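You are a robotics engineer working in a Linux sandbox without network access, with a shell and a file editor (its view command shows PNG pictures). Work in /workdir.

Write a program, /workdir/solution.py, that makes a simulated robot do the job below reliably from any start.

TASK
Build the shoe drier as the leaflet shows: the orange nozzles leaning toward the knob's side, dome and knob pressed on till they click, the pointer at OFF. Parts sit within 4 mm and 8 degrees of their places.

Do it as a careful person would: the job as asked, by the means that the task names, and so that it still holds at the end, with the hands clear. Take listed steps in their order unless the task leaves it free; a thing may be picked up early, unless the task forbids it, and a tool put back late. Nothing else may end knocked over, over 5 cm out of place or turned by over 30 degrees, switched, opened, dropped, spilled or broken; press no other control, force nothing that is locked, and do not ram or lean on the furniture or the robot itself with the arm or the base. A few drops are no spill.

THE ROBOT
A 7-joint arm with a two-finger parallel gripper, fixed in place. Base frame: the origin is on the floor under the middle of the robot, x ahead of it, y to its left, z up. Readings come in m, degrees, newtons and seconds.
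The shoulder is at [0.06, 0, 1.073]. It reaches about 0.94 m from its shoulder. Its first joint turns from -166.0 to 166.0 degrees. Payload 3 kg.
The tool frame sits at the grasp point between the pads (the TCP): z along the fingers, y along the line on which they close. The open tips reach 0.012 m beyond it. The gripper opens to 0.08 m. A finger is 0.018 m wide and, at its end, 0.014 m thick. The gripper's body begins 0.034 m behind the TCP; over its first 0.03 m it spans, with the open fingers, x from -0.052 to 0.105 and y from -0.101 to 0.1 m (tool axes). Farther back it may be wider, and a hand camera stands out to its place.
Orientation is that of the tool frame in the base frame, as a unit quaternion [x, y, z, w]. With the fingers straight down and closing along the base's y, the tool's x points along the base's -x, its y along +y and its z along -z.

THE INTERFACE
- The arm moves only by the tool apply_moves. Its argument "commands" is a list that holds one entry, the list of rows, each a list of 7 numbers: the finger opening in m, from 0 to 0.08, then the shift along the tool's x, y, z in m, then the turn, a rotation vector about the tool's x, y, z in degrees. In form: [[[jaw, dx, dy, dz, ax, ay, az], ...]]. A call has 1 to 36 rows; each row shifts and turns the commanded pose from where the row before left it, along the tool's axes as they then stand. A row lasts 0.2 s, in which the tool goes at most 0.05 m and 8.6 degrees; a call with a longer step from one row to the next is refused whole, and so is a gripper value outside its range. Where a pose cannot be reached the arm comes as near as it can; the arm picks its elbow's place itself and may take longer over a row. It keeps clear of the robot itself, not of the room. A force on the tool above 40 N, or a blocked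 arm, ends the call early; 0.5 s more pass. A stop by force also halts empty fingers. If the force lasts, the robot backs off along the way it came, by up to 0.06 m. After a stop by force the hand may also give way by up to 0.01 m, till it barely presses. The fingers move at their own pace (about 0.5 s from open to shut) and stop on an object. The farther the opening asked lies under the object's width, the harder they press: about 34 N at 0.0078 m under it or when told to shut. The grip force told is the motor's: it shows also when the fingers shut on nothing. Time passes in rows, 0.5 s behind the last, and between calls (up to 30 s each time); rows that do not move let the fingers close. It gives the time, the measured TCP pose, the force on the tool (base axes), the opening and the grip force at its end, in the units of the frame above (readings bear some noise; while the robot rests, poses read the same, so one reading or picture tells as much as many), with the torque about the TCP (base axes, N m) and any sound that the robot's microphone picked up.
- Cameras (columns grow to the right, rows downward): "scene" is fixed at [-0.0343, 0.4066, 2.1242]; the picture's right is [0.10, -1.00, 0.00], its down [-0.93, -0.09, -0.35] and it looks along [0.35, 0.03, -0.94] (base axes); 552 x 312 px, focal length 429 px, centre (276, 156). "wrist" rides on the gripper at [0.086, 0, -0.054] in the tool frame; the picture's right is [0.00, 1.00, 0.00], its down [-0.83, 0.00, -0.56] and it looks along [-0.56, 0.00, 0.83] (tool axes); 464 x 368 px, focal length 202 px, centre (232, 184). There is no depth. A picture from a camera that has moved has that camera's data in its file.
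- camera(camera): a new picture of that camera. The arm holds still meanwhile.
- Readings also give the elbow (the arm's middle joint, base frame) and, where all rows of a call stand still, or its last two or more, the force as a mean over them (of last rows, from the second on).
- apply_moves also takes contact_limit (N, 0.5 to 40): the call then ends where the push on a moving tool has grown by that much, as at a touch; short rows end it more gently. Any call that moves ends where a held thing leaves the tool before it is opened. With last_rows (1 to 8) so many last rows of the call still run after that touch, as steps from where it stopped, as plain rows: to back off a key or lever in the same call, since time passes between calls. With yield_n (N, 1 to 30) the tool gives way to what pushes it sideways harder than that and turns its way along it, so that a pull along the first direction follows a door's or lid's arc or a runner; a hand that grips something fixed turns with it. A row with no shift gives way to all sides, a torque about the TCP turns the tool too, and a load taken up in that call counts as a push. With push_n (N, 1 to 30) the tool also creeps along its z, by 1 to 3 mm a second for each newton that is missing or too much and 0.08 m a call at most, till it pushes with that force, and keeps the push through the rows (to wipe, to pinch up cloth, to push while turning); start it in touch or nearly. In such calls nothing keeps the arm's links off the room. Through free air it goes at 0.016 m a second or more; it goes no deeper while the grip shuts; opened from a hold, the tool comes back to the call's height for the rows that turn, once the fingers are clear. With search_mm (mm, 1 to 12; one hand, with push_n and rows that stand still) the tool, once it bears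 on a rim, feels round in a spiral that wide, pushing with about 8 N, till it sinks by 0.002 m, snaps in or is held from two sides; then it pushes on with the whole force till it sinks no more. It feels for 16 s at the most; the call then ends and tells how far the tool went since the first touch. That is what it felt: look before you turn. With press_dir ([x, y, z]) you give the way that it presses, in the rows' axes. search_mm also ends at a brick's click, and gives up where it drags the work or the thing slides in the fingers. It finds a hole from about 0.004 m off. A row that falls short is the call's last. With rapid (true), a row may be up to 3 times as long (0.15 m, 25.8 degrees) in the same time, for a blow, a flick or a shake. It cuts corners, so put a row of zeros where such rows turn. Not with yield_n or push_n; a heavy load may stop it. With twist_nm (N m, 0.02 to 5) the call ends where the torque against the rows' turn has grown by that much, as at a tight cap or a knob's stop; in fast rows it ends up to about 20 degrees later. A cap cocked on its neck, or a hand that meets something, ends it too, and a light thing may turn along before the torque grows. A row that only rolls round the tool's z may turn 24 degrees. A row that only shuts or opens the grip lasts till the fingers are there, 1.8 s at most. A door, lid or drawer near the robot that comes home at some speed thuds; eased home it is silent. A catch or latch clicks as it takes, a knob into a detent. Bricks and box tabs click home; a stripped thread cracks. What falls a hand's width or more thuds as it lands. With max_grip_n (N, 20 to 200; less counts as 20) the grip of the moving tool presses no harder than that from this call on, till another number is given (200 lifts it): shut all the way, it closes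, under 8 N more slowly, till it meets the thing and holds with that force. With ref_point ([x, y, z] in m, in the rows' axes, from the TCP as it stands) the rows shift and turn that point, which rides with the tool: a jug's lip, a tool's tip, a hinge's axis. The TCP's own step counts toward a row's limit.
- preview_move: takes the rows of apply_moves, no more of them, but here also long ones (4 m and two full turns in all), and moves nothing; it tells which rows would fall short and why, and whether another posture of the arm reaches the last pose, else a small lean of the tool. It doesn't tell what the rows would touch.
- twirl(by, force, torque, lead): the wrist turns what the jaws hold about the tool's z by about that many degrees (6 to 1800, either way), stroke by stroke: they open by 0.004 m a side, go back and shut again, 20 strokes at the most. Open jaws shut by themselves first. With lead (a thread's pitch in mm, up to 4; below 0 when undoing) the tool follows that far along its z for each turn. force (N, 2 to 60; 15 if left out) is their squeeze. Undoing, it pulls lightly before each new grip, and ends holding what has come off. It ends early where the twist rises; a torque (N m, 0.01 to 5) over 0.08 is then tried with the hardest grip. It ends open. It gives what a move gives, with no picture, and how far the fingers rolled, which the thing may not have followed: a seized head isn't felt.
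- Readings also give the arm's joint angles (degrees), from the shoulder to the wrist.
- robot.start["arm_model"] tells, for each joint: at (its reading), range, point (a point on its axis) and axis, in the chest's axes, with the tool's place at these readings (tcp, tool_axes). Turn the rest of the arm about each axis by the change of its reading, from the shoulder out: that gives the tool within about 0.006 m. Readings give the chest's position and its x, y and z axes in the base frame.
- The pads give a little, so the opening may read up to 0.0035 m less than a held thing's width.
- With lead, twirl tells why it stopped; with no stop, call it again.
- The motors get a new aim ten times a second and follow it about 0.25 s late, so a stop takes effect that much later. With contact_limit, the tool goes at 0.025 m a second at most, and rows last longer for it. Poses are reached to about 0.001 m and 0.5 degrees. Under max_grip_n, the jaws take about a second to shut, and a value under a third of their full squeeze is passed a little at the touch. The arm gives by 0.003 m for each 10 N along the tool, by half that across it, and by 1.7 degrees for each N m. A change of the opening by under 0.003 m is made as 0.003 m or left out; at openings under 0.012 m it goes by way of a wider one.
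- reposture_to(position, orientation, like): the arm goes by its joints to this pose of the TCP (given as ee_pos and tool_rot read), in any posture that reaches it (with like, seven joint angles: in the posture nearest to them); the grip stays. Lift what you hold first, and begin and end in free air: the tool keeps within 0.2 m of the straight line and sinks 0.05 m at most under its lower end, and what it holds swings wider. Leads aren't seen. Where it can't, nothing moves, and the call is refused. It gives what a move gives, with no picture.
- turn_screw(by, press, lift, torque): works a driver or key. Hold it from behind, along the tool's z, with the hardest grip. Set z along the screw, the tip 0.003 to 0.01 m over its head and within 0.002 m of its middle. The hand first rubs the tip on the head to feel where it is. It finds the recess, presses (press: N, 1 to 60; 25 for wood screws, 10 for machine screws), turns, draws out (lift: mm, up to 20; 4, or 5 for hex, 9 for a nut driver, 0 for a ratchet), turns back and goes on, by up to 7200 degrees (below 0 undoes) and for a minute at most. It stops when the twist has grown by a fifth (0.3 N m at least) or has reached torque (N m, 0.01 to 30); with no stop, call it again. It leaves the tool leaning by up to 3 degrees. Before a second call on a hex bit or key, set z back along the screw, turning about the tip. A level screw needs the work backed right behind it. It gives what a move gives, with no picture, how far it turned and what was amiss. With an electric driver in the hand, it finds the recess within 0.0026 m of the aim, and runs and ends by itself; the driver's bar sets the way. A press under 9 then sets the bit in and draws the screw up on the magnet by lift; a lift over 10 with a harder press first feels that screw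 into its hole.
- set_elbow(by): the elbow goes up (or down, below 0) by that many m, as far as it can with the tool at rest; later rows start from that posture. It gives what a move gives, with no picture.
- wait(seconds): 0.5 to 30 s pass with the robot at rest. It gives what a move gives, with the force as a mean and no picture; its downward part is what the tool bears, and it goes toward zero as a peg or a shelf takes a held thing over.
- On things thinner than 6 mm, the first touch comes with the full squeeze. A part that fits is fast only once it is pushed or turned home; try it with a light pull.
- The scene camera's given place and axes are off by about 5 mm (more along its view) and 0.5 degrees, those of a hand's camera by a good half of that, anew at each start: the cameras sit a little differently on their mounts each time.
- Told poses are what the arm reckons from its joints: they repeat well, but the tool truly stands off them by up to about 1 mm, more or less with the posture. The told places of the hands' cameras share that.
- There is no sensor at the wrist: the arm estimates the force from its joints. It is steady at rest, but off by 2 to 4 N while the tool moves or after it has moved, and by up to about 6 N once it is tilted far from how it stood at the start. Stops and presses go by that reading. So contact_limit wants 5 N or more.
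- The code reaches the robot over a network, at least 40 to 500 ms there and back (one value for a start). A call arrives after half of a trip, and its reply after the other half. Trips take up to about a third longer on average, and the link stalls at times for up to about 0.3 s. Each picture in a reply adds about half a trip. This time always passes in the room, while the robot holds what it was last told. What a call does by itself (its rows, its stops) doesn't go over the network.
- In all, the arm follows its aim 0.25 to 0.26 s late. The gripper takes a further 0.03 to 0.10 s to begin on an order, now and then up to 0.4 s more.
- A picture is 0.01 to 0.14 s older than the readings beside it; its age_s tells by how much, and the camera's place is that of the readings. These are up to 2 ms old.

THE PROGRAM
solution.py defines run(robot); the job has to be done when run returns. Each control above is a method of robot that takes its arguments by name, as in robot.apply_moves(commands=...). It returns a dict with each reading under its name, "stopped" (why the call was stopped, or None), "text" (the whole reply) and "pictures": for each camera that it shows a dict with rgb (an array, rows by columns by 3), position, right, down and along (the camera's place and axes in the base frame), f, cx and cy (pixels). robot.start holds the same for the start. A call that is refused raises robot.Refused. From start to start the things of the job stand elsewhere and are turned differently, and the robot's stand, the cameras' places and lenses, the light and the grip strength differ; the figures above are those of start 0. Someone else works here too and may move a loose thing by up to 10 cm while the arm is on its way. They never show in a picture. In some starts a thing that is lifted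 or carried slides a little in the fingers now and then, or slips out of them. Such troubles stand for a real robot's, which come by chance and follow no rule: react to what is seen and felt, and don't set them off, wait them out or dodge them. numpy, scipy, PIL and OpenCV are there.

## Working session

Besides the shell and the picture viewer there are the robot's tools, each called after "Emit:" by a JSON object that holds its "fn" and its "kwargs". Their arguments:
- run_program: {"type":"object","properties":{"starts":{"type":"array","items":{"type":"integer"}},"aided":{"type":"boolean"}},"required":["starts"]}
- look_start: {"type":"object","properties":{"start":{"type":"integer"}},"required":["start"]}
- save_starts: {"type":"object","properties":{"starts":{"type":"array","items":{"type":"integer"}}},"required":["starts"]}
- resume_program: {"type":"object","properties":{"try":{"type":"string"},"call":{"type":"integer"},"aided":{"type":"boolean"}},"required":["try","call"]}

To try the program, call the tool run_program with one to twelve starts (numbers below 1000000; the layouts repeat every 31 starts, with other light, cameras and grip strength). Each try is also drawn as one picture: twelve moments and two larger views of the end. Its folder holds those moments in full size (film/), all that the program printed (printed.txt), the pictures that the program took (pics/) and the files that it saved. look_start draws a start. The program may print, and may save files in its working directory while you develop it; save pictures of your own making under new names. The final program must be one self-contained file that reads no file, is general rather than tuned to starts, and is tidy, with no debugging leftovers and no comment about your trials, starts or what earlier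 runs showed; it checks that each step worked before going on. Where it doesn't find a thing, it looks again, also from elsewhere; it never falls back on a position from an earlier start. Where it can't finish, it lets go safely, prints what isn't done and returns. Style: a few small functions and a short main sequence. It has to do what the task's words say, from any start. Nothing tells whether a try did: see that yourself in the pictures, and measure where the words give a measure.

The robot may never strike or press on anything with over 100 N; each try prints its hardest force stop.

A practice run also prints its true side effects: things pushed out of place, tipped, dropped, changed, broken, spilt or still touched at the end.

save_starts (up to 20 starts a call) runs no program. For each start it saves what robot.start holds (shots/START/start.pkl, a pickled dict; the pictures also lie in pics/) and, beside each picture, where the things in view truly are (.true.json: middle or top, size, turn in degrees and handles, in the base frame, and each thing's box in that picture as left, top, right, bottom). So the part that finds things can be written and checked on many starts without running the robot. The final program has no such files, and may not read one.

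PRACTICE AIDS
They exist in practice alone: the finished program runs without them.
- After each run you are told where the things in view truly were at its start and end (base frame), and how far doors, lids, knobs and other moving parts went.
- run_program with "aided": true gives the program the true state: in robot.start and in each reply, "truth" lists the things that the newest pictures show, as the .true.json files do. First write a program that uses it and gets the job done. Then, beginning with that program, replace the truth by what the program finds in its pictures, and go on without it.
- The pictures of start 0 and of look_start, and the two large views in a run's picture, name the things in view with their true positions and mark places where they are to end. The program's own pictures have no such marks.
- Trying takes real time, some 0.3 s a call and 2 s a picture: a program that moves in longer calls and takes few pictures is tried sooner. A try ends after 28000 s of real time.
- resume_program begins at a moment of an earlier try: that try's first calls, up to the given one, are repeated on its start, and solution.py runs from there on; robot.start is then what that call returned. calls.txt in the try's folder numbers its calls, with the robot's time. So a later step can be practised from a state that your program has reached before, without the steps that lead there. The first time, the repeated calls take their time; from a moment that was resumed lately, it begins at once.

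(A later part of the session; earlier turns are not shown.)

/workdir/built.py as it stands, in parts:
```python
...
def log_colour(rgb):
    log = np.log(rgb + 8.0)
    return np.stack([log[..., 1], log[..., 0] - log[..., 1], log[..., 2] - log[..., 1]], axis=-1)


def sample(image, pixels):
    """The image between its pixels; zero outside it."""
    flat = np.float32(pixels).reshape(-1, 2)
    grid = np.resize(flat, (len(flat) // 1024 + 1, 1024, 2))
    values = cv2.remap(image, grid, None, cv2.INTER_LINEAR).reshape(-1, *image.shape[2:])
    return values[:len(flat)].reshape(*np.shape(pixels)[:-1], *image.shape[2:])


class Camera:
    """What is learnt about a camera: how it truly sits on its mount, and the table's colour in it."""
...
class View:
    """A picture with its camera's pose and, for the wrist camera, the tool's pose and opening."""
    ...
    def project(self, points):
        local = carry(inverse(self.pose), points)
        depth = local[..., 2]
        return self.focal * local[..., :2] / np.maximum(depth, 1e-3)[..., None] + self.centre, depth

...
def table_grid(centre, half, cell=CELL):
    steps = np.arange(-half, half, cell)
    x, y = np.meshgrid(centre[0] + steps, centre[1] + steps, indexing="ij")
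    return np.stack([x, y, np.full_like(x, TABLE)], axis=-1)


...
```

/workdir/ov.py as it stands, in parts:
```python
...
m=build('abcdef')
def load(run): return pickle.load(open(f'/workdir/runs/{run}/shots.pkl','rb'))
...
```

```bash
cd /workdir && cat src/d_plan.py
```

```text
# ---------------------------------------------------------------- the arm's reach and room
# Links: (offset from the joint before, joint axis). Balls: (x, y, z, radius with a margin).

LINKS = [(SHOULDER, UP), ((0, 0, 0), (0, 1, 0)), ((0, 0, 0.316), UP), ((0.0825, 0, 0), (0, 1, 0)),
         ((-0.0825, 0, 0.384), UP), ((0, 0, 0), (0, 1, 0)), ((-0.088, 0, 0.207), UP)]
JOINT_RANGE = np.array([(-155, -90, -1, 34, -150, 15, -200), (155, 95, 1, 165, 150, 170, 110)])
FOREARM = np.array([(0, 0, 0, 0.063), (0, 0.07, 0, 0.068), (0, 0.06, -0.09, 0.066), (0, 0.02, -0.18, 0.072),
                    (0, 0, -0.27, 0.072), (0.04, 0, -0.36, 0.08)])
PALM = np.array([(0, y, z, r - taper * y * y) for y in np.linspace(-0.084, 0.084, 13)
                 for z, r, taper in ((-0.057, 0.029, 0.6), (-0.08, 0.035, 1.2))]
                + [(-0.04, y, z, 0.018) for y in (-0.008, 0.008) for z in (-0.05, -0.068)]
                + [(0.095, 0, -0.06, 0.028), (0.06, 0, -0.075, 0.016), (0, -0.06, -0.125, 0.04)]
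                + [(0, 0, z, 0.052) for z in (-0.125, -0.16, -0.2, -0.24)])
HOVER = 0.045


def hand_balls(opening):
    finger = [(x, 0.007, z, 0.009) for x in (-0.003, 0.003) for z in (0.001, -0.007)] + [(0, 0.017, -0.025, 0.015)]
    return np.vstack([PALM, [(x, side * (y + opening / 2), z, r) for x, y, z, r in finger for side in (-1, 1)]])


def part_balls(part, grip):
    """Balls around a part that has this pose in the tool's frame."""
    skin = carry(grip, part.shape.skin)
    skin = skin[np.unique(np.round(skin / 0.015), axis=0, return_index=True)[1]]
    return np.c_[skin, np.full(len(skin), 0.008)]


def joints_for(tools):
    """The elbow-up joint angles for each tool pose; out of range where there are none."""
    tip, fingers = tools[:, :3, 3] - SHOULDER, tools[:, :3, 2]
    upper, lower = np.hypot(0.316, 0.0825), np.hypot(0.384, 0.0825)
    offset = unit(np.cross(fingers, np.cross(UP, tip)))
    for _ in range(14):
        x, y, z = (tip - 0.207 * fingers - 0.088 * offset).T
        span, swing, pitch = np.sqrt(x * x + y * y + z * z), np.arctan2(y, x), np.arctan2(np.hypot(x, y), z)
        rise, fall = (np.arccos(np.clip((a * a + span * span - b * b) / (2 * a * span), -1, 1))
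                      for a, b in ((upper, lower), (lower, upper)))
        shoulder, slope = pitch - rise - np.arctan2(0.0825, 0.316), pitch + fall + np.arctan2(0.0825, 0.384)
        forearm = np.c_[np.sin(slope) * np.cos(swing), np.sin(slope) * np.sin(swing), np.cos(slope)]
        wanted = unit(forearm - fingers * dot(forearm, fingers)[:, None])
        solved, offset = dot(offset, wanted) > 0.9995, unit(offset + 2 * wanted)
    side, hinge = np.c_[-np.sin(swing), np.cos(swing), 0 * swing], np.cross(offset, fingers)
    joints = np.degrees([swing, shoulder, 0 * swing, slope - shoulder,
                         np.arctan2(dot(np.cross(side, hinge), forearm), dot(side, hinge)),
                         np.arctan2(dot(forearm, offset), dot(forearm, fingers)) * solved,
                         np.arctan2(dot(offset, tools[:, :3, 1]), -dot(offset, tools[:, :3, 0]))]).T
    joints[:, 6] = (joints[:, 6] + 225) % 360 - 225
    return joints


def in_range(joints, margin=0):
    return ((joints > JOINT_RANGE[0] - margin) & (joints < JOINT_RANGE[1] + margin)).all(axis=-1)


def link_poses(joints):
    """For each set of joint angles, the poses of the seven links; the last is the tool's."""
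    poses = [np.eye(4)]
    for (offset, axis), angles in zip(LINKS, joints.T):
        step = np.tile(frame(offset), (len(joints), 1, 1))
        step[:, :3, :3] = Rotation.from_rotvec(np.outer(np.radians(angles), axis)).as_matrix()
        poses.append(poses[-1] @ step)
    return poses[1:]


class Room:
    """The table and the things on it, but for one, as obstacles."""

    def __init__(self, things, but=None):
        skins = [carry(thing.pose, thing.shape.skin) for thing in things if thing is not but]
        self.tree = cKDTree(np.vstack(skins + [np.zeros(3)]))

    def gaps(self, joints, balls):
        """For each set of joint angles, the free space around each ball of the hand and the forearm."""
        links = link_poses(joints)
        centres = np.hstack([link[:, None, :3, 3] + group[:, :3] @ link[:, :3, :3].transpose(0, 2, 1)
                             for link, group in ((links[6], balls), (links[4], FOREARM))])
        distance = np.minimum(self.tree.query(centres, distance_upper_bound=0.11)[0], centres[..., 2] - TABLE)
        return distance - np.r_[balls[:, 3], FOREARM[:, 3]]

    def strain(self, tools, opening):
        """How awkward it is to lower the hand to each of these poses; infinite where it cannot be done."""
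        shape, tools = tools.shape[:-2], tools.reshape(-1, 4, 4)
        strain = (np.degrees(np.arccos(np.clip(-tools[:, 2, 2], -1, 1))) / 16) ** 2
        for height in (0, HOVER / 2, HOVER + 0.015):
            joints = joints_for(raised(tools, height))
            live = np.isfinite(strain) & in_range(joints)
            strain[~live] = np.inf
            if live.any():
                gaps = self.gaps(joints[live], hand_balls(opening))
                cramp = np.sum(np.maximum(0, 1 - gaps / 0.012) ** 2, axis=1)
                stretch = np.maximum(0, 4 - joints[live, 3] / 14) ** 2
                strain[live] += np.where(gaps.min(axis=1) > -0.002, cramp + stretch, np.inf)
        return strain.reshape(shape)


def between(start, goal, count):
    """The poses along the straight way in so many steps, with both its ends."""
    step = inverse(start) @ goal
    return np.array([start @ frame(step[:3, 3] * part, turn_of(step) * part) for part in np.linspace(0, 1, count + 1)])


def aloft(tool, height):
    """The pose lifted to this height, and drawn in as far as the arm's reach asks."""
    inward = -unit((tool[:3, 3] - SHOULDER) * (1, 1, 0))
    tools = np.array([frame(shift * inward) @ raised(tool, max(0, height - tool[2, 3]))
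                      for shift in np.arange(0, 0.3, 0.01)])
    return tools[np.argmax(joints_for(tools)[:, 3] > JOINT_RANGE[0, 3] + 10)]


def route(room, start, goal, balls, height):
    """The poses between which the arm swings from the start to the goal: at this height if that is clear,
    or else higher, or else lower."""
    ways = []
    for level in np.r_[np.arange(height, 1.21, 0.02), np.arange(height - 0.02, TABLE, -0.02)]:
        first, last = aloft(start, level), aloft(goal, level)
        ends = joints_for(np.array([first, last]))
        swing = np.linspace(*ends, 2 + int(abs(ends[1] - ends[0]).max() / 1.5))
        spare = room.gaps(swing, balls).min() - 0.02
        for low, high in ((start, first), (goal, last)):
            gaps = room.gaps(joints_for(between(low, high, 12)), balls).min(axis=1)
            spare = min(spare, gaps.min() - min(gaps[0] - 0.002, 0.003))
        if in_range(ends, 7).all():
            ways.append((spare, first, last))
            if spare > 0:
                break
    spare, first, last = max(ways, key=lambda way: way[0], default=(-1, None, None))
    if spare < -0.008:
        raise Trouble("there is no clear way for the arm")
    return first, last


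# ---------------------------------------------------------------- choosing grips

@dataclass
class Handling:
    """How a kind of part is gripped and put in."""
    symmetry: int  # the turn after which it looks the same
    height: float  # of the grip, over its foot
    sides: list  # (headings of the tool, width between the pads, drawback)
    entry: float  # how far it travels in its seat
    leeway: float = 0.016  # what the fingers open beyond its width
    pushes: tuple = ()  # the forces with which a push fit is pressed home
    clicks: bool = False


ALL_ROUND = range(0, 360, 15)
FIRM = (28, 33)
HANDLING = {
    "plug": Handling(1, 0.0275, [([0], 0.035, 0)], 0.0105, pushes=FIRM),
    "dome": Handling(1, 0.026, [([0], 0.0512, 0)], 0.012, pushes=FIRM, clicks=True),
    "knob": Handling(360, 0.017, [(ALL_ROUND, 0.0288, 0)], 0.010, pushes=FIRM, clicks=True),
    "collar": Handling(180, 0.023, [([90], 0.0402, 0), ([0], 0.0482, 0.5)], 0.0235, leeway=0.009),
    "long duct": Handling(180, 0.143, [([90], 0.026, 0), ([0], 0.034, 1)], 0.0235),
    "short duct": Handling(180, 0.085, [([0], 0.018, 0), ([90], 0.024, 2)], 0.023),
    "shoe nozzle": Handling(360, 0.042, [([90, 270], 0.0344, 0)], 0.0216),
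    "glove nozzle": Handling(180, 0.052, [([0], 0.0202, 0), ([90], 0.0498, 4)], 0.018),
}
CROSSWISE = {"collar": 0.05, "long duct": 0.036, "short duct": 0.025}  # widths of grips that ignore the flats


@dataclass
class Move:
    """A way of taking a part to a goal: the tool's poses in the part's frame, for taking and for leaving it."""
    strain: float = np.inf
    part: Thing = None
    goal: np.ndarray = None
    take: np.ndarray = None
    leave: np.ndarray = None
    width: float = None
    seat: Seat = None

    def __bool__(self):
        return bool(np.isfinite(self.strain))

    @property
    def opening(self):
        return self.width + HANDLING[self.part.kind].leeway


@functools.lru_cache(maxsize=None)
def grips(kind, crosswise):
    """For each width, the tool's poses in the part's frame, with their drawbacks. The poses in a row
    differ only by the part's symmetry."""
    handling, classes, skin = HANDLING[kind], [], cKDTree(SHAPES[kind].skin)
    sides = handling.sides + ([(range(0, 180, 10), CROSSWISE[kind], 4)] if crosswise and kind in CROSSWISE else [])
    for headings, width, drawback in sides:
        rows = list(itertools.product(headings, np.arange(-54, 55, 3 if crosswise else 4.5)))
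        poses = np.array([[tool_pose(handling.height * UP, heading + turn, lean)
                           for turn in range(0, 360, max(handling.symmetry, 15))] for heading, lean in rows])
        clear = [np.all(skin.query(carry(pose, PALM[:, :3]))[0] > PALM[:, 3]) for pose in poses[:, 0]]
        classes.append((poses[clear], width, drawback + np.maximum(np.array(rows)[clear, 1], 0) / 18))
    return classes


def least(moves):
    return min(moves, key=lambda move: move.strain, default=Move())


def best_moves(part, goals, room, crosswise=False):
    """For each goal, the least awkward way of taking the part there."""
    moves = [Move(part=part, goal=goal) for goal in goals]
    for poses, width, drawbacks in grips(part.kind, crosswise):
        opening = width + HANDLING[part.kind].leeway
        takes = drawbacks[:, None] + 0.3 * room.strain(part.pose @ poses, opening)
        rows = np.argsort(takes.min(axis=1))[:60]
        poses, takes = poses[rows], takes[rows]
        leaves = room.strain(np.array(goals)[:, None, None] @ poses, opening)
        for n, strains in enumerate(takes.min(axis=1) + leaves.min(axis=2)):
            row = strains.argmin()
            take, leave = poses[row, takes[row].argmin()], poses[row, leaves[n, row].argmin()]
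            moves[n] = least([moves[n], Move(strains[row], part, goals[n], take, leave, width)])
    return moves


def best_move(part, goal, room):
    return best_moves(part, [goal], room)[0]


def twin(kind, pose, like):
    """Of the poses in which such a part looks the same, the one nearest to another."""
    symmetry = HANDLING[kind].symmetry
    return pose @ upright(0, 0, 0, symmetry * round(yaw_of(inverse(pose) @ like) / symmetry))


# ---------------------------------------------------------------- planning ahead
# A list of things begins with the drier's base.

AWKWARD = 4.5


def loose(things, kinds=HANDLING):
    return [thing for thing in things if thing.kind in kinds and not thing.seat]


def empty_seats(things):
    return [seat for seat in SEATS if all(thing.seat is not seat for thing in things)]


def easiest_move(seat, things):
    parts = [part for part in loose(things, [seat.kind]) if not part.fallen]
    move = least(best_move(part, things[0].pose @ seat.place, Room(things, part)) for part in parts)
    return replace(move, seat=seat)


def awkward_parts(seats, things):
    """The parts that will be hard to take when their turn comes, each with its goal and the room at that time."""
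    future = [replace(thing) for thing in things]
    for seat in seats:
        move = easiest_move(seat, future)
        if move.part:
            part, room = things[future.index(move.part)], Room(future, move.part)
            move.part.pose, move.part.seat = move.goal, seat
            if move.strain > AWKWARD and move.strain > AWKWARD + best_move(move.part, move.goal, room).strain:
                yield part, move.goal, room


def free_spots(things, bare, count=4):
    """The roomiest of the bare places of the table, now and once the drier is built."""
    skin = np.vstack([carry(thing.pose, thing.shape.skin[::4]) for thing in things + assembly(things[0].pose, SEATS)])
    space = np.min([cKDTree(skin[skin[:, 2] > TABLE + height, :2]).query(bare[:, :2])[0] / need
                    for height, need in ((-1, 0.08), (0.06, 0.15), (0.12, 0.2))], axis=0)
    for _ in range(count):
        spot = bare[space.argmax()]
        space[np.linalg.norm(bare - spot, axis=1) < 0.08] = 0
        yield spot


def move_aside(part, things, bare, goal=None, later_room=None):
    """The best move of the part to a free spot, from which it may later have to go on to a goal."""
    places = [upright(*spot, bearing_of(spot) + turn) for spot in free_spots(without(things, part), bare)
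              for turn in range(0, HANDLING[part.kind].symmetry, 90)]
    moves = best_moves(part, places, Room(things, part), crosswise=True)
    for move in moves:
        if later_room and move:
            move.strain += 0.5 * best_move(Thing(part.kind, move.goal), goal, later_room).strain
    return least(moves)


def neighbour_moves(part, things, bare, plan):
    """Moves that set one of the part's neighbours aside, with the strain of what is then planned for the part."""
    others = [other for other in loose(without(things, part)) if not other.fallen]
    for other in sorted(others, key=lambda thing: np.linalg.norm(thing.middle - part.middle))[:3]:
        move = move_aside(other, things, bare)
        yield replace(move, strain=move.strain + 2 + plan(part, without(things, other), bare).strain)


def clearing_move(seats, things, bare):
    """A move that makes an awkward part easier to take: of the part itself, or of a neighbour in its way."""
    for part, goal, later_room in awkward_parts(seats, things):
        plan = functools.partial(move_aside, goal=goal, later_room=later_room)
        move = plan(part, things, bare)
        if move.strain > 2 * AWKWARD:
            move = least([move, *neighbour_moves(part, things, bare, plan)])
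        if move:
            return move
    return Move()


# ---------------------------------------------------------------- standing up what has fallen

WAISTS = {  # where a lying part may be gripped: the height and the forward shift there, and the bend of its axis
    "plug": [(0.0155, 0, 0), (0.0155, 0, 90)], "dome": [(0.019, 0, 0), (0.019, 0, 90)],
    "knob": [(0.01, 0, 0), (0.01, 0, 90)], "glove nozzle": [(0.048, 0, 0)],
    "long duct": [(0.142, 0, 0), (0.11, 0, 0), (0.05, 0, 0), (0.018, 0, 0)],
    "short duct": [(0.085, 0, 0), (0.05, 0, 0), (0.015, 0, 0)], "shoe nozzle": [(0.015, 0, 0), (0.04, 0.007, 30)]}
REVERSIBLE = ["plug", "long duct", "short duct"]


def heading_of(pose):
    """The way in which a lying part's top points."""
    return np.degrees(np.arctan2(pose[1, 2], pose[0, 2]))


def lying_grips(part):
    """The tool's poses in a lying part's frame, the widths between the pads, and the drawbacks."""
    skin, found = carry(part.pose, part.shape.skin), []
    for height, shift, bend in WAISTS[part.kind]:
        waist = part.pose @ frame((0, -shift, height), (bend, 0, 0))
        section = skin[abs((skin - waist[:3, 3]) @ waist[:3, 2]) < 0.006]
        for turn, lean, roll in itertools.product((0, 180), range(-65, 36, 5), (0, -10, 10)):
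            centre = np.r_[waist[:2, 3], max(waist[2, 3], TABLE + 0.0175 + 0.0003 * abs(roll))]
            tool = tool_pose(centre, heading_of(waist) + turn, lean) @ frame(turn=(roll, 0, 0))
            if np.all(np.linalg.norm(carry(tool, PALM[:, None, :3]) - skin, axis=2) > PALM[:, 3:]):
                found.append((inverse(part.pose) @ tool, np.ptp(section @ tool[:3, 1]), abs(roll) / 3))
    return map(np.array, zip(*found))


def rise_needed(part):
    """The turn after which a lying part can be let go, to rock onto its foot. One on its back is turned over."""
    tilt, centre = np.degrees(np.arccos(part.pose[2, 2])), part.shape.skin.mean(axis=0)
    foot = part.shape.vertices[part.shape.vertices[:, 2] < 0.002] - centre
    tipping = np.degrees(np.arctan2(np.max(-foot[:, :2] @ unit(part.pose[2, :2])), centre[2]))
    return tilt - np.clip(tipping - 14, 0, 30) if tilt < 120 else -108


def spread_over(spots, part, rise):
    """The lying part's poses on these spots, all ways round, after its top has risen by this angle."""
    pose = frame(turn=(0, -rise, 0)) @ upright(0, 0, 0, -heading_of(part.pose)) @ part.pose
    return np.array([Thing(part.kind, upright(0, 0, 0, bearing_of(spot) + yaw) @ pose).resting(spot)
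                     for spot in spots for yaw in range(0, 360, 30)])


def righting_move(part, things, bare):
    """A move that stands a fallen part up, or else lays it where that is easier."""
    room, spots = Room(things, part), list(free_spots(without(things, part), bare, 3))
    poses, widths, drawbacks = lying_grips(part)
    opening = widths.max() + HANDLING[part.kind].leeway
    stands, beds = spread_over(spots, part, rise_needed(part)), spread_over(spots, part, 0)
    here, standing_up, in_bed = (drawbacks + room.strain(goals[:, None] @ poses, opening)
                                 for goals in (part.pose[None], stands, beds))
    afterwards = np.min(in_bed + standing_up.min(axis=0), axis=1, keepdims=True)
    strains = here + np.vstack([standing_up, in_bed + afterwards + 10])
    goal, grip = np.unravel_index(strains.argmin(), strains.shape)
    return Move(strains.min(), part, [*stands, *beds][goal], poses[grip], poses[grip], widths[grip])


def righting_moves(things, bare):
    """A move for each fallen part, or for a neighbour in its way. Of like ends, the handier counts as the top."""
    for part in loose(things):
        if part.fallen:
            ends = [part.pose]
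            if part.kind in REVERSIBLE:
                ends.append(part.pose @ frame(part.shape.vertices[:, 2].max() * UP, (180, 0, 0)))
            move = least(righting_move(Thing(part.kind, pose), without(things, part), bare) for pose in ends)
            part.pose, move.part = move.part.pose, part
            yield move or least(neighbour_moves(part, things, bare, righting_move))
```

```bash
cd /workdir && cat src/f_task.py src/dev_suffix.py mk.py lg.py ov.py
```

```text
# ---------------------------------------------------------------- the job

SEARCH_ORDER = ["shoe nozzle", "glove nozzle", "plug", "long duct", "collar", "short duct", "dome", "knob"]
ANY_YAW = (0, -30, 30, -60, 60, 90)
LOW_PARTS = ["plug", "dome", "knob", "collar"]


def survey_poses(place, shift, low):
    """Poses that show the table around this place from the front, from behind and from above."""
    bearing, reach = bearing_of(place), min(reach_of(place), 0.72)
    front = [bearing + shift + turn for turn in (-32, 3, 38)]
    behind = [bearing + shift + turn for turn in (35, 12, -10, -30)]
    return ([tool_pose(around_robot(way, 0.53, 1.16), way, -10) for way in front]
            + [tool_pose(around_robot(way, 0.76, 1.14), way + 180, -15) for way in behind]
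            + [tool_pose(around_robot(bearing, reach, low), bearing + turn) for turn in (90, -90)])


class Job:
    """What is known of the table, and the steps of the work."""

    def __init__(self, robot):
        self.robot, self.hand = robot, Hand(robot)
        self.home, self.things, self.bare, self.way_back = self.hand.pose, [], None, None
        self.surveys, self.clearings, self.looked_ahead, self.close_ups = 0, 0, False, []

    @property
    def base(self):
        return self.things[0]

    # ------------------------------------------------------------ looking

    def look_around(self, place):
        """Pictures of the table around this place, from other poses each time."""
        tall = any(thing.seat and thing.kind == "long duct" for thing in self.things)
        views, self.close_ups = self.close_ups, []
        for pose in survey_poses(place, (0, 8, -8, 20, -20)[self.surveys % 5], 1.08 if tall else 1.03):
            self.hand.travel(pose, self.things)
            views.append(self.hand.look())
        self.surveys += 1
        self.hand.camera.table_colour = table_colour(views, table_grid(place, 0.3, 0.01))
        return views

    def survey(self):
        """Finds the base with the parts that sit on it, the leaflet and the loose parts."""
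        if self.things:
            place = self.base.middle
        else:
            self.go_home()
            place = rough_base_place(View(self.robot.camera(camera="scene")["pictures"]["scene"], Camera()))
        views, seats = self.look_around(place), [thing.seat for thing in self.things if thing.seat]
        base, *parts = drier = assembly(find_base(views, place, seats), seats)
        for view in views:
            view.refresh()
        things = [base] + [part for part in parts if not refuted(part, best_views(views, part.middle, 5), drier)]
        things += find_leaflet(views, things)
        votes = Votes(views, base.middle, 0.7, things)
        for kind in SEARCH_ORDER:
            count = sum(seat.kind == kind for seat in empty_seats(things))
            things += find_parts(votes, kind, count, things)
        self.things, self.bare, self.looked_ahead = things, votes.bare_places(things), False

    def inspect(self, part, turns=(0,)):
        """Looks closely at a loose part, which may be off by one of these turns, and corrects its pose."""
        view = self.hand.look()
        score, seen = settle(part.kind, [part.spun(turn) for turn in turns], [view], without(self.things, part))
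        if score < 0.3:
            self.close_ups = [view]
            raise Trouble(f"the {part.kind} is not where it was")
        part.pose = twin(part.kind, seen.resting(np.r_[seen.middle[:2], TABLE]), part.pose)

    def measure_grip(self):
        """Corrects the pose of the part in the hand, where it may have slid or turned."""
        hand, part = self.hand, self.hand.part
        trial = functools.partial(best_fit, part.kind, views=[hand.look()], others=without(self.things, part),
                                  slack=IN_HAND, axes=frame(hand.pose[:3, 3]))
        score, pose = trial([part.pose])
        if score < 0.45 or not close(pose, part.pose, 0.0025, 4):
            across_flats = abs(hand.grip[1, :2]).max() > 0.97
            starts = [] if across_flats else [part.pose @ upright(0, 0, 0, turn) for turn in ANY_YAW]
            starts += [raised(hand.pose @ frame(turn=(0, swing, 0)) @ hand.grip, -drop)
                       for swing in (-16, -8, 0, 8, 16) for drop in (0, 0.004, 0.008, 0.012, 0.016)]
            other_score, other_pose = trial(starts)
            pose = trial([other_pose if other_score > score + 0.03 else pose])[1]
        hand.hold(part, pose)

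    def measure_base(self, least_score=0.25):
        """The base's pose as the hand sees it. The model takes over its place on the table."""
        score, pose = best_fit("base", [self.base.pose], [self.hand.look()], self.things[1:], UNDER_HAND)
        if score < least_score:
            raise Trouble("the base is not where it was")
        self.base.pose = upright(*pose[:2, 3], TABLE, yaw_of(pose))
        for thing in self.things:
            if thing.seat:
                thing.pose = self.base.pose @ thing.seat.place
        return pose

    def measure_seat(self, seat):
        """The seat's pose in the base's frame; that of a nozzle leans with the duct under it."""
        base = self.measure_base(0.5)
        if "nozzle" not in seat.kind:
            return seat.place
        duct = min((thing for thing in self.things if thing.seat and "duct" in thing.kind),
                   key=lambda thing: np.linalg.norm(thing.seat.place[:2, 3] - seat.place[:2, 3]))
        score, pose = best_fit(duct.kind, [base @ duct.seat.place], [self.hand.look()], without(self.things, duct),
                               IN_SOCKET)
        if score < 0.42:
            raise Trouble(f"the {duct.kind} does not stand in its socket")
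        return inverse(base) @ pose @ inverse(duct.seat.place) @ seat.place

    def sits(self, part):
        """Looks where a part that was let go on its seat has come to rest, and tells whether it is home."""
        held = part.pose
        goal = twin(part.kind, self.measure_base() @ part.seat.place, held)
        starts = [raised(goal, height) for height in np.arange(0, max(held[2, 3] - goal[2, 3], 0) + 0.002, 0.004)]
        score, seen = best_fit(part.kind, starts, [self.hand.look()], without(self.things, part), ON_SEAT)
        if score > 0.4 and close(twin(part.kind, seen, goal), goal, 0.0035, 6):
            return True
        part.pose = seen if score > 0.4 else held
        return False

    # ------------------------------------------------------------ handling

    def tool_for(self, goal, move, height=0.0):
        """Where the tool has to be for the part in the hand to stand so high over the goal."""
        like = move.goal @ move.leave @ self.hand.grip
        return raised(twin(move.part.kind, goal, like), height) @ inverse(self.hand.grip)

    def approach(self, move):
        """Brings the open hand over the part; tells whether that stands as the move expects."""
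        part, before = move.part, move.part.pose
        self.hand.opening = move.opening
        self.hand.travel(raised(part.pose @ move.take, HOVER), self.things)
        self.inspect(part, ANY_YAW if HANDLING[part.kind].symmetry == 180 or part.fallen else (0,))
        return close(part.pose, before, 0.006, 10)

    def take(self, move):
        """Lowers the fingers around the part, grips it and lifts it."""
        hand, part = self.hand, move.part
        hand.move(raised(part.pose @ move.take, 0.035))
        if hand.feel(part.pose @ move.take, 8, 0.005):
            raise Trouble(f"the fingers met something on their way to the {part.kind}")
        self.inspect(part)
        if not close(hand.pose, part.pose @ move.take, 0.005, 12):
            raise Trouble(f"the {part.kind} has moved")
        hand.move(part.pose @ move.take)
        hand.clasp(part, move.width)
        self.way_back = replace(move, goal=part.pose, leave=move.take)
        hand.rise()

    def set_down(self, move):
        """Leaves the part in the hand on the table, at the move's goal."""
        hand, part = self.hand, move.part
        hand.travel(self.tool_for(move.goal, move, HOVER), self.things)
        self.measure_grip()
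        goal = move.goal @ upright(0, 0, 0, yaw_of(inverse(move.goal) @ part.pose))
        hand.move(self.tool_for(goal, move, 0.02))
        hand.feel(self.tool_for(goal, move, -0.008))
        hand.release(move.opening)
        if not part.fallen:
            part.pose = upright(*part.pose[:2, 3], TABLE, yaw_of(part.pose))
        hand.rise()
        self.inspect(part, ANY_YAW)

    def line_up(self, move, place):
        """Brings the part in the hand just over this place of the base, by sight; gives the place's pose."""
        for _ in range(4):
            goal = self.measure_base() @ place
            self.measure_grip()
            tool = self.tool_for(goal, move, HANDLING[move.part.kind].entry + 0.006)
            settled = close(tool, self.hand.pose, 0.002, 2)
            self.hand.feel(tool, stride=0.005)
            if settled:
                break
        return goal

    def insert(self, move, goal, remedies, all_the_way):
        """Lowers the part into its seat and presses a push fit home, with these remedies if it sticks.
        Tells whether it is past the rim."""
        hand, handling = self.hand, HANDLING[move.part.kind]
        rim = handling.entry - 0.0025

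        def gap():
            seen = move.part.pose[2, 3] - goal[2, 3]
            return 0 if hand.clicked else max(seen, 0.003) if handling.clicks else seen

        for way_in in [lambda: hand.feel(self.tool_for(goal, move, -0.005))] + remedies:
            way_in()
            for force in handling.pushes:
                hand.feel(raised(hand.pose, -max(gap(), 0) - 0.004 - force * 0.0004), force, 0.0015)
                if not 0.0025 < gap() < rim:
                    break
            if gap() < (0.0025 if all_the_way or handling.pushes else rim):
                break
        return gap() < rim

    def mount(self, move):
        """Puts the part in the hand on its seat. Once past the rim it is let go, so that it can settle;
        if it is not home then, it is gripped again and worked in. It is never lifted far from the seat,
        since a wedged nozzle would take its duct along."""
        hand, part, seat = self.hand, move.part, move.seat
        hand.travel(self.tool_for(self.base.pose @ seat.place, move, 0.055), self.things)
        place, entered, hand.clicked = self.measure_seat(seat), False, False
        for tries in range(6):
            if not entered:
                goal = self.line_up(move, place)
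            entered = self.insert(move, goal, [hand.wriggle] + [hand.search] * (tries > 1), all_the_way=entered)
            if not entered:
                hand.feel(raised(hand.pose, 0.006))
                continue
            self.way_back, part.seat = None, seat
            hand.release(move.opening)
            if self.sits(part) and (hand.clicked or not HANDLING[part.kind].clicks):
                return hand.rise()
            hand.feel(twin(part.kind, part.pose, hand.pose @ hand.grip) @ inverse(hand.grip))
            hand.clasp(part, move.width)
            part.seat = None
        raise Trouble(f"the {part.kind} does not go home")

    # ------------------------------------------------------------ the course of the work

    def next_move(self):
        """Stands up what has fallen, and sets aside what would be hard to take, before the next seat is filled.
        It looks through all later steps once, before the first tall part goes up."""
        things, seats = self.things, empty_seats(self.things)
        move = least(righting_moves(things, self.bare))
        if not move and self.clearings < 10:
            far = not self.looked_ahead and seats[0].kind not in LOW_PARTS
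            move = clearing_move(seats if far else seats[:1], things, self.bare)
            self.looked_ahead |= far and not move
            self.clearings += bool(move)
        move = move or easiest_move(seats[0], things)
        if not move:
            raise Trouble(f"no {seats[0].kind} was found that can be taken")
        return move

    def build(self):
        """Makes move after move until all seats are filled."""
        for _ in range(40):
            if empty_seats(self.things):
                move = self.next_move()
                if self.approach(move):
                    self.take(move)
                    self.mount(move) if move.seat else self.set_down(move)

    def back_off(self):
        """Puts back what the hand holds, or else leaves it where it is borne, and lifts the open hand."""
        hand, way_back, self.way_back = self.hand, self.way_back, None
        if hand.part and way_back and not hand.feel(raised(hand.pose, 0.03)):
            return self.set_down(way_back)
        if hand.part:
            hand.feel(raised(hand.pose, TABLE - 0.01 - hand.part.corners[:, 2].min()), stride=0.005)
        hand.release(min(0.08, max(hand.opening, hand.width + 0.01)))
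        if hand.pose[2, 3] < self.home[2, 3]:
            hand.rise()

    def go_home(self):
        if not close(self.hand.pose, self.home, 0.01, 5):
            self.hand.travel(self.home, self.things)


def attempt(robot, *steps):
    """Takes the steps until one fails; tells whether none did."""
    try:
        for step in steps:
            step()
    except (Trouble, robot.Refused) as trouble:
        print("Trouble:", trouble)
        return False
    return True


def run(robot):
    job = Job(robot)
    for rounds in range(12):
        steps = [job.back_off] * (rounds > 0) + [job.survey, job.build, job.survey]
        if attempt(robot, *steps) and not empty_seats(job.things):
            break
    any(attempt(robot, job.back_off, job.go_home) for _ in range(3))
    missing = [seat.kind for seat in empty_seats(job.things)]
    print("Not mounted: " + ", ".join(missing) if missing else "The shoe drier is built.")


# ================= development instrumentation
import pickle, time, traceback
LOG = open('log.txt', 'w')
SHOTS = []
def say(*a):
    LOG.write(' '.join(str(x) for x in a) + '\n'); LOG.flush()
def mm(v): return np.round(np.asarray(v) * 1000, 1).tolist()
def pp(p): return f'{mm(p[:3,3])} y{yaw_of(p):.1f} t{np.degrees(np.arccos(np.clip(p[2,2],-1,1))):.1f}'
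def dd(a, b):
    return f'd{mm(b[:3,3]-a[:3,3])} r{np.round(turn_of(b@inverse(a)),1).tolist()}'
JOB = []; TRUE = []
class Spy:
    def __init__(s, r): s.r = r; s.start = r.start; s.Refused = r.Refused; s.n = 0; s.last = r.start
    def __getattr__(s, name):
        def call(**k):
            s.n += 1
            try: rep = getattr(s.r, name)(**k)
            except s.r.Refused as e:
                say('   REFUSED', name, e, np.round(k.get('like', []), 0), s.last['joint angles']); raise
            if name == 'camera' and k['camera'] == 'scene': say(f'   #{s.n} scene')
            elif name == 'camera':
                j = JOB[0]; c = dict(rep['pictures'][k['camera']])
                c.update(tool=j.hand.pose, w=j.hand.width, offset=j.hand.camera.offset, colour=j.hand.camera.table_colour, truth=rep.get('truth'), name=TAG[-1], call=s.n,
                         things=[(t.kind, t.pose, SEATS.index(t.seat) if t.seat else None, t is j.hand.part) for t in j.things])
                c['rgb'] = cv2.imencode('.png', np.asarray(c['rgb']))[1]
                say(f'   #{s.n} shot {len(SHOTS)}'); SHOTS.append(c)
                for t in c['truth'] or []:
                    if t['name'] in ('shoe drier leaflet',): continue
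                    old = [x for x in TRUE if x[0] == t['name']]; h = j.hand.pose[:3, 3]
                    d = min([np.linalg.norm(np.subtract(x[1], t['centre'])) for x in old] + [9])
                    near = np.linalg.norm(np.subtract(t['centre'], h)[:2]) < .03
                    if d > .003 and not near and not TAG[-1].startswith('survey') or (d > .003 and TAG[-1].startswith('survey') and len(SHOTS) > 9) or (t['tilt'] > 3 and d > .001): say('  TRUTH', t['name'], t['centre'], t['yaw'], 'tilt', t['tilt'], 'd%.3f' % d, 'held' if near else '')
                    if d > .001: TRUE.append((t['name'], t['centre']))
            else:
                s.last = rep
                opt = {a: b for a, b in k.items() if a in ('contact_limit', 'push_n')}
                st = rep['stopped'] or ''
                if 'changed by as much' in st: st = 'CL'
                say(f'   #{s.n} {name[:3]} t{rep["t"]} {mm(rep["ee_pos"])} F{rep["force"]} w{rep["grip_width"]}', opt or '', rep.get('heard') or '', st[:200],
                    rep['joint angles'] if name[:3] == 'rep' else '', [x[:200] for x in rep['text'].split('\n') if x.startswith('the tool')] if 'search_mm' in k else '', [x for x in rep['text'].split('\n') if 'short' in x or 'could not' in x] or '')
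            return rep
        return call
TAG = ['']
def wrap(cls, name, show=None):
    f = getattr(cls, name)
    def g(self, *a, **k):
        what = next((x.kind if hasattr(x, 'kind') else x.part.kind for x in a if hasattr(x, 'kind') or getattr(x, 'part', None) is not None), '')
        TAG.append(f'{name} {what}'); say(' ' * (len(TAG) - 2) + '>', name, what)
        try:
            r = f(self, *a, **k)
            if show: say('  =', name, show(self, r, *a))
            return r
        except Trouble as e:
            say('  !!', name, e); raise
        finally: TAG.pop()
    setattr(cls, name, g)
wrap(Job, 'survey', lambda s, r: '; '.join(f'{t.kind} {pp(t.pose)}' for t in s.things if not t.seat) + f' | cam {mm(s.hand.camera.offset[:3,3])} {np.round(turn_of(s.hand.camera.offset),2)} bare {len(s.bare)}')
wrap(Job, 'approach', lambda s, r, m: f'{r} strain {m.strain:.1f} lean {np.degrees(np.arcsin((m.part.pose@m.take)[2,0])):.0f} w {m.width:.4f}' + (' FALLEN' if m.part.fallen else ''))
wrap(Job, 'insert', lambda s, r, m, g, *a: f'{r} clicked {s.hand.clicked} {dd(g, twin(m.part.kind, m.part.pose, g))}')
wrap(Job, 'sits', lambda s, r, p: f'{r} {dd(s.base.pose@p.seat.place, twin(p.kind, p.pose, s.base.pose@p.seat.place))}')
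for n in ('mount', 'inspect', 'line_up', 'set_down', 'back_off', 'take', 'next_move'): wrap(Job, n)
for n in ('wriggle', 'search'): wrap(Hand, n)
QUIET = [0]
_mg = Job.measure_grip
def _measure_grip(self):
    view = self.hand.look(); p = self.hand.part.pose; QUIET[0] = 9; t0 = time.process_time()
    try: _mg(self)
    finally: QUIET[0] = 0
    say('     grip', dd(p, twin(self.hand.part.kind, self.hand.part.pose, p)), 'a%.2f' % _agree(self.hand.part, [view], self.things), 'MULTI' if time.process_time() - t0 > .6 else '')
Job.measure_grip = _measure_grip
_best, _agree = best_fit, agreement
def best_fit(kind, poses, *a, **k):
    r = _best(kind, poses, *a, **k)
    if QUIET[0] < 3: say('     fit', kind, dd(poses[0], r[1]), 'a%.2f' % r[0])
    return r
_settle = settle
def settle(kind, poses, views, others):
    r = _settle(kind, poses, views, others)
    if not TAG[-1].startswith('survey'): say('     settle', kind, 'a%.2f' % r[0], dd(poses[0], twin(kind, r[1].pose, poses[0])))
    return r
_init = Job.__init__
def _new(self, robot): _init(self, robot); JOB.append(self)
Job.__init__ = _new
_run = run
def run(robot):
    t0 = time.time(); spy = Spy(robot)
    try: _run(spy)
    except Exception: say(traceback.format_exc()); print(traceback.format_exc()[-600:])
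    finally:
        pickle.dump(SHOTS, open('shots.pkl', 'wb')); say('end', spy.last['t'], 'real', round(time.time() - t0), 'cpu', round(time.process_time()), spy.last.get('stops so far'))
import glob,sys
src=''.join(open(f).read() for f in sorted(glob.glob('/workdir/src/[a-z]_*.py')))
if 'final' not in sys.argv: src+=open('/workdir/src/dev_suffix.py').read()
for a in sys.argv[1:]:
    if a.endswith('.py'): src+=open(a).read()
compile(src,'s','exec'); open('/workdir/solution.py','w').write(src); print(len(src.splitlines()),'lines')
"""lg.py RUNPREFIX : short digest of the logs"""
import sys,glob,re
for f in sorted(glob.glob(f'/workdir/runs/{sys.argv[1]}*/log.txt')):
    out=[]; cur=''; lows=[]; aside=[]
    L=open(f).read().split('\n')
    for i,l in enumerate(L):
        s=l.strip()
        if s.startswith('> approach'): cur=s[11:]
        if s.startswith('> set_down'): aside.append(s[11:])
        if s.startswith('!!') and not L[i-1].strip().startswith('!!'): out.append(f'[{i}] '+s)
        if s.startswith('TRUTH') and 'd9.000' not in s and not ('held' in s and int(re.search(r'tilt (\d+)',s)[1])<8): out.append(f'[{i}] '+s[:120])
        if s.startswith(('REFUSED','Traceback','end')): out.append(f'[{i}] '+s[:170])
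        if 'MULTI' in s: out.append(f'[{i}] {cur} '+s)
        if s.startswith(('= insert False','= sits False','= approach False')) or 'FALLEN' in s: out.append(f'[{i}] {cur} '+s[:75])
        if s.startswith(('> wriggle','> search')): out.append(f'[{i}] {cur} '+s)
        if s.startswith('= insert True') and cur in('dome','knob') and 'clicked False' in s: out.append(f'[{i}] {cur} NOCLICK '+s[:70])
        if s.startswith('#') and re.search('passed its limit|blocked|short|could not|thud|pop|crack',s): out.append(f'[{i}] {cur} '+s[:230])
        a=re.search(r' a(0\.\d\d)',s)
        if a and float(a[1])<.42: lows.append(f'{i}:{s.split(" d[")[0].split(" a0")[0]} {a[1]}')
    print('==',f.split('/')[-2],'aside:',','.join(aside)); print('\n'.join('  '+o for o in out[:int(sys.argv[2]) if len(sys.argv)>2 else 25]))
    if lows: print('  low:',', '.join(lows[:10]))
"""ov.py RUN idxs scale cols [crop] : overlays of the things as known at the NEXT shot (after fitting), raw if idx is negative"""
from dev import *
m=build('abcdef')
def load(run): return pickle.load(open(f'/workdir/runs/{run}/shots.pkl','rb'))
def view(c):
    c=dict(c); c['rgb']=cv2.imdecode(c['rgb'],1); cam=m.Camera(); cam.offset=c['offset']; cam.table_colour=c['colour']
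    return m.View(c,cam,c['tool'],c['w'])
def things(c): return [m.Thing(k,p,m.SEATS[s] if s is not None else None) for k,p,s,h in c['things']]
def held(c,T): return next((t for t,x in zip(T,c['things']) if x[3]),None)
def draw(v,T,scale,label='',crop=None):
    im=cv2.resize(v.rgb.astype(np.uint8),None,fx=scale,fy=scale,interpolation=cv2.INTER_CUBIC)
    for t in T:
        try: P,_=m.outline(t,v,T)
        except Exception: continue
        for u in ((v.project(P)[0]+.5)*scale).astype(int): im[max(u[1]-1,0):u[1]+(scale>2),max(u[0]-1,0):u[0]+(scale>2)]=(0,255,255)
    im=np.ascontiguousarray(im[::-1,::-1])
    if crop: im=np.ascontiguousarray(im[int(crop[1]*scale):int(crop[3]*scale),int(crop[0]*scale):int(crop[2]*scale)])
    cv2.putText(im,label,(5,18),0,0.55,(255,0,0),2); return im
if __name__=='__main__':
    S=load(sys.argv[1]); crop=eval(sys.argv[5]) if len(sys.argv)>5 else None
    tile([draw(view(S[abs(i)]),things(S[i]) if i>=0 else [],float(sys.argv[3]),f"{abs(i)} {S[abs(i)]['name']}",crop) for i in map(int,sys.argv[2].split(','))],int(sys.argv[4]))
```

```bash
cd /workdir && cat dev.py t_find2.py && ls runs | tail -60 | tr '\n' ' ' && ls runs | wc -l
```

```text
import pickle,glob,re,numpy as np,cv2,json,sys
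NAMES={'drier base':'base','cedar plug':'plug','vent dome':'dome','timer knob':'knob','drip collar':'collar','long air duct':'long duct','short air duct':'short duct','shoe nozzle':'shoe nozzle','glove nozzle':'glove nozzle','shoe drier leaflet':'leaflet'}
import types
def build(parts=None):
    src=''.join(open(f).read() for f in sorted(glob.glob('/workdir/src/[a-z]_*.py')) if parts is None or f.split('/')[-1][0] in parts)
    open('/workdir/built.py','w').write(src)
    m=types.ModuleType('built'); sys.modules['built']=m; exec(compile(src,'/workdir/built.py','exec'),m.__dict__); return m
def surveys():
    d={int(re.findall(r'start(\d+)',f)[0]):f for f in glob.glob('/workdir/runs/01[12]_start*/shots.pkl')}
    return dict(sorted(d.items(),key=lambda kv:kv[0]%31))
def true_things(m,shots):
    out=[]
    for s in shots:
        for t in s['truth'] or []:
            if t['name'] not in NAMES: continue
            k=NAMES[t['name']]; T=m.upright(*t['centre'][:2],t['foot_top_z'][0],t['yaw'])
            if k=='shoe nozzle': T=T@m.frame((0,.012,0))
            if not any(o.kind==k and np.linalg.norm(o.pose[:2,3]-T[:2,3])<.01 for o in out): out.append(m.Thing(k,T))
    return out
def tile(ims,cols,out='/workdir/v/a.png'):
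    ims=list(ims)
    while len(ims)%cols: ims.append(ims[0]*0)
    cv2.imwrite(out,np.vstack([np.hstack(ims[i:i+cols]) for i in range(0,len(ims),cols)])[...,::-1])
"""t_find2.py RUN[:first] ... : the survey's finder on saved shots"""
from ov import *
import time
def truths(S):
    seen=[]
    for s in S:
        for t in s['truth'] or []:
            if t['name'] in NAMES and not any(t['name']==o['name'] and np.linalg.norm(np.subtract(t['centre'],o['centre']))<.004 for o in seen): seen.append(t)
    return seen
def survey(S,seats=(),fresh=True):
    cam=m.Camera(); V=[]
    for c in S:
        c=dict(c)
        if c['rgb'].ndim<3: c['rgb']=cv2.imdecode(c['rgb'],1)
        V.append(m.View(c,cam,c['tool'],c['w']))
    if not fresh: cam.offset=S[-1]['offset']
    tr=truths(S); place=np.array([t for t in tr if t['name']=='drier base'][0]['centre'])
    job=m.Job.__new__(m.Job); job.things=m.assembly(m.frame(place-(0,0,.039)),seats)
    def look(place):
        cam.table_colour=m.table_colour(V,m.table_grid(place,.3,.01)); return V
    job.look_around=look; job.survey(); return job,V,tr
def one(arg):
    run,_,first=arg.partition(':'); S=load(run); S=S[int(first):][:9] if first else S[-9:]
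    t0=time.time(); job,V,tr=survey(S); out=[f'{arg} t{time.time()-t0:.0f}']; left=list(job.things)
    for t in tr:
        k=NAMES[t['name']]; c=[x for x in left if x.kind==k]
        b=min(c,key=lambda x:np.linalg.norm(x.middle-t['centre']),default=None)
        d=np.linalg.norm(b.middle-t['centre']) if b else 9
        if d<.03:
            left.remove(b); tilt=np.degrees(np.arccos(np.clip(b.pose[2,2],-1,1)))
            if k not in('leaflet','base'):
                a=m.agreement(b,m.best_views(V,b.middle,5),job.things)
                if d>.004 or abs(tilt-t['tilt']%180)>4 or t['tilt']>3 or a<.6: out.append(f'   {k} d{d*1000:.1f} tilt {tilt:.0f}/{t["tilt"]} a{a:.2f}'+(' BAD' if d>.004 or abs(tilt-t['tilt']%180)>4 else ''))
        else: out.append(f'   MISSED {k} {t["centre"]} tilt {t["tilt"]}')
    for x in left: out.append(f'   FALSE {x.kind} {np.round(x.middle,3)} tilt {np.degrees(np.arccos(np.clip(x.pose[2,2],-1,1))):.0f} a{m.agreement(x,m.best_views(V,x.middle,5),job.things):.2f}')
    pickle.dump([(t.kind,t.pose) for t in job.things],open(f'/workdir/v/{run}.pkl','wb'))
    return '\n'.join(out)
if __name__=='__main__':
    import multiprocessing as mp
    with mp.Pool(2) as p:
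        for l in p.imap(one,sys.argv[1:]): print(l,flush=True)
006_start1 007_start26 008_start26 009_start26 010_start26 011_start1 011_start11 011_start3 011_start31 011_start33 011_start35 011_start38 011_start41 011_start5 011_start6 011_start8 011_start9 012_start12 012_start13 012_start14 012_start15 012_start16 012_start17 012_start18 012_start19 012_start20 012_start21 013_start17 013_start9 014_start0 014_start11 014_start12 014_start17 014_start2 014_start23 014_start27 014_start29 015_start11 016_start11 017_start11 017_start12 017_start17 017_start2 017_start23 017_start29 018_start12 019_start12 020_start10 020_start16 020_start20 020_start7 021_start16 022_start2 022_start22 022_start24 022_start25 022_start28 022_start29 022_start30 022_start4 62
```

```bash
cd /workdir && export OMP_NUM_THREADS=1 OPENBLAS_NUM_THREADS=1 && python ov.py 022_start22 -1,-2,-3,-4,-5,-6,-7,-8 0.8 4
```

```text
(no output)
```

View /workdir/v/a.png

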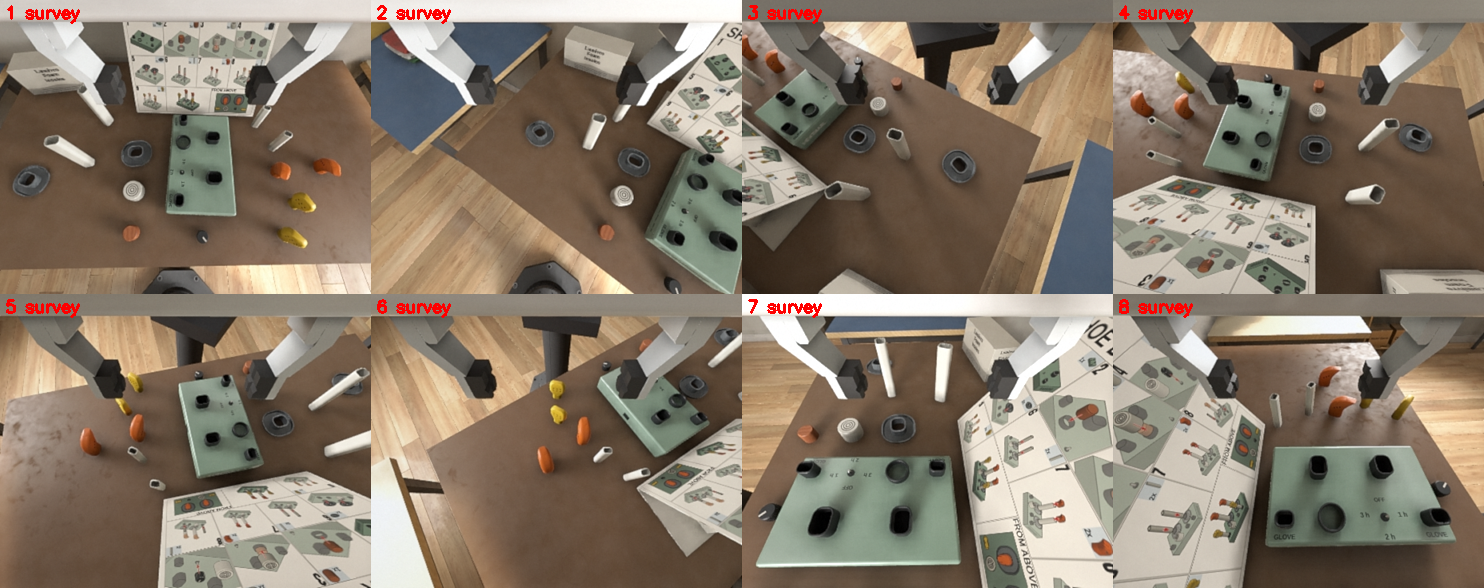

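```bash
cd /workdir && export OMP_NUM_THREADS=1 OPENBLAS_NUM_THREADS=1 && cat > t_col.py <<'EOF'
from ov import *
import os
for f in sorted(glob.glob('runs/0[12]*/shots.pkl')):
    run=f.split('/')[1]
    if run[:3] not in ('011','012','014','022'): continue
    S=load(run)[:9]
    if len(S)<9 or S[0].get('truth') is None: continue
    try: place=np.array([t for s in S for t in s['truth'] if t['name']=='drier base'][0]['centre'])
    except Exception: continue
    cam=m.Camera(); V=[]
    for c in S:
        c=dict(c)
        if c['rgb'].ndim<3: c['rgb']=cv2.imdecode(c['rgb'],1)
        V.append(m.View(c,cam,c['tool'],c['w']))
    pts=m.table_grid(place,.3,.01); seen=[]
    for v in V:
        px=v.project(pts)[0]; seen.append(m.log_colour(m.sample(v.rgb,px)[m.sample(v.usable,px)>.9]))
    seen=np.vstack(seen); out=[]
    for c in (np.median(seen,0), np.median(seen[seen[:,1]>np.percentile(seen[:,1],60)],0)):
        for _ in range(5):
            k=np.linalg.norm((seen-c)*(.2,1,1),axis=1)<.1; c=np.median(seen[k],0)
        out.append(f'{np.round(c,2)} {k.mean():.2f}')
    print(run,*out)
EOF
python t_col.py
```

```text
Traceback (most recent call last):
  File "/workdir/t_col.py", line 14, in <module>
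    V.append(m.View(c,cam,c['tool'],c['w']))
                          ~^^^^^^^^
KeyError: 'tool'
```

```bash
cd /workdir && export OMP_NUM_THREADS=1 OPENBLAS_NUM_THREADS=1 && python - <<'EOF'
import pickle
S=pickle.load(open('runs/011_start1/shots.pkl','rb')); print(len(S),[list(s.keys()) for s in S[:2]])
EOF
grep -n "surveys()" *.py | head
```

```text
9 [['position', 'right', 'down', 'along', 'f', 'cx', 'cy', 'age_s', 'rgb', 'name', 'p', 'R', 'truth', 'w'], ['position', 'right', 'down', 'along', 'f', 'cx', 'cy', 'age_s', 'rgb', 'name', 'p', 'R', 'truth', 'w']]
col0.py:6:for st,f in surveys().items():
col0.py:37:for st in list(surveys())[:8]: print(st,D['ref'][D['ref'][:,0]==st][:,1:].astype(int).tolist())
dev.py:8:def surveys():
t_cls.py:12:    S=pickle.load(open(surveys()[st],'rb')); V=views_of(S); T=true_things(m,S)
t_e.py:4:    S=pickle.load(open(surveys()[st],'rb')); V=views_of(S); T=true_things(m,S); cam=V[0].camera
t_e.py:17:with mp.Pool(2) as p: tile(p.map(one,list(surveys())[:20]),5)
t_find.py:17:    S=pickle.load(open(surveys()[st],'rb')); V=views_of(S); T=true_things(m,S)
t_find.py:37:        for l in p.imap(one,[int(a) for a in sys.argv[1:]] or list(surveys())): print(l,flush=True)
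t_l.py:5:    S=pickle.load(open(surveys()[st],'rb')); V=views_of(S); T=true_things(m,S); c=T[0].pose[:3,3]; cam=V[0].camera
t_l.py:30:    for l in p.imap(one,list(surveys())): print(l,flush=True)
```

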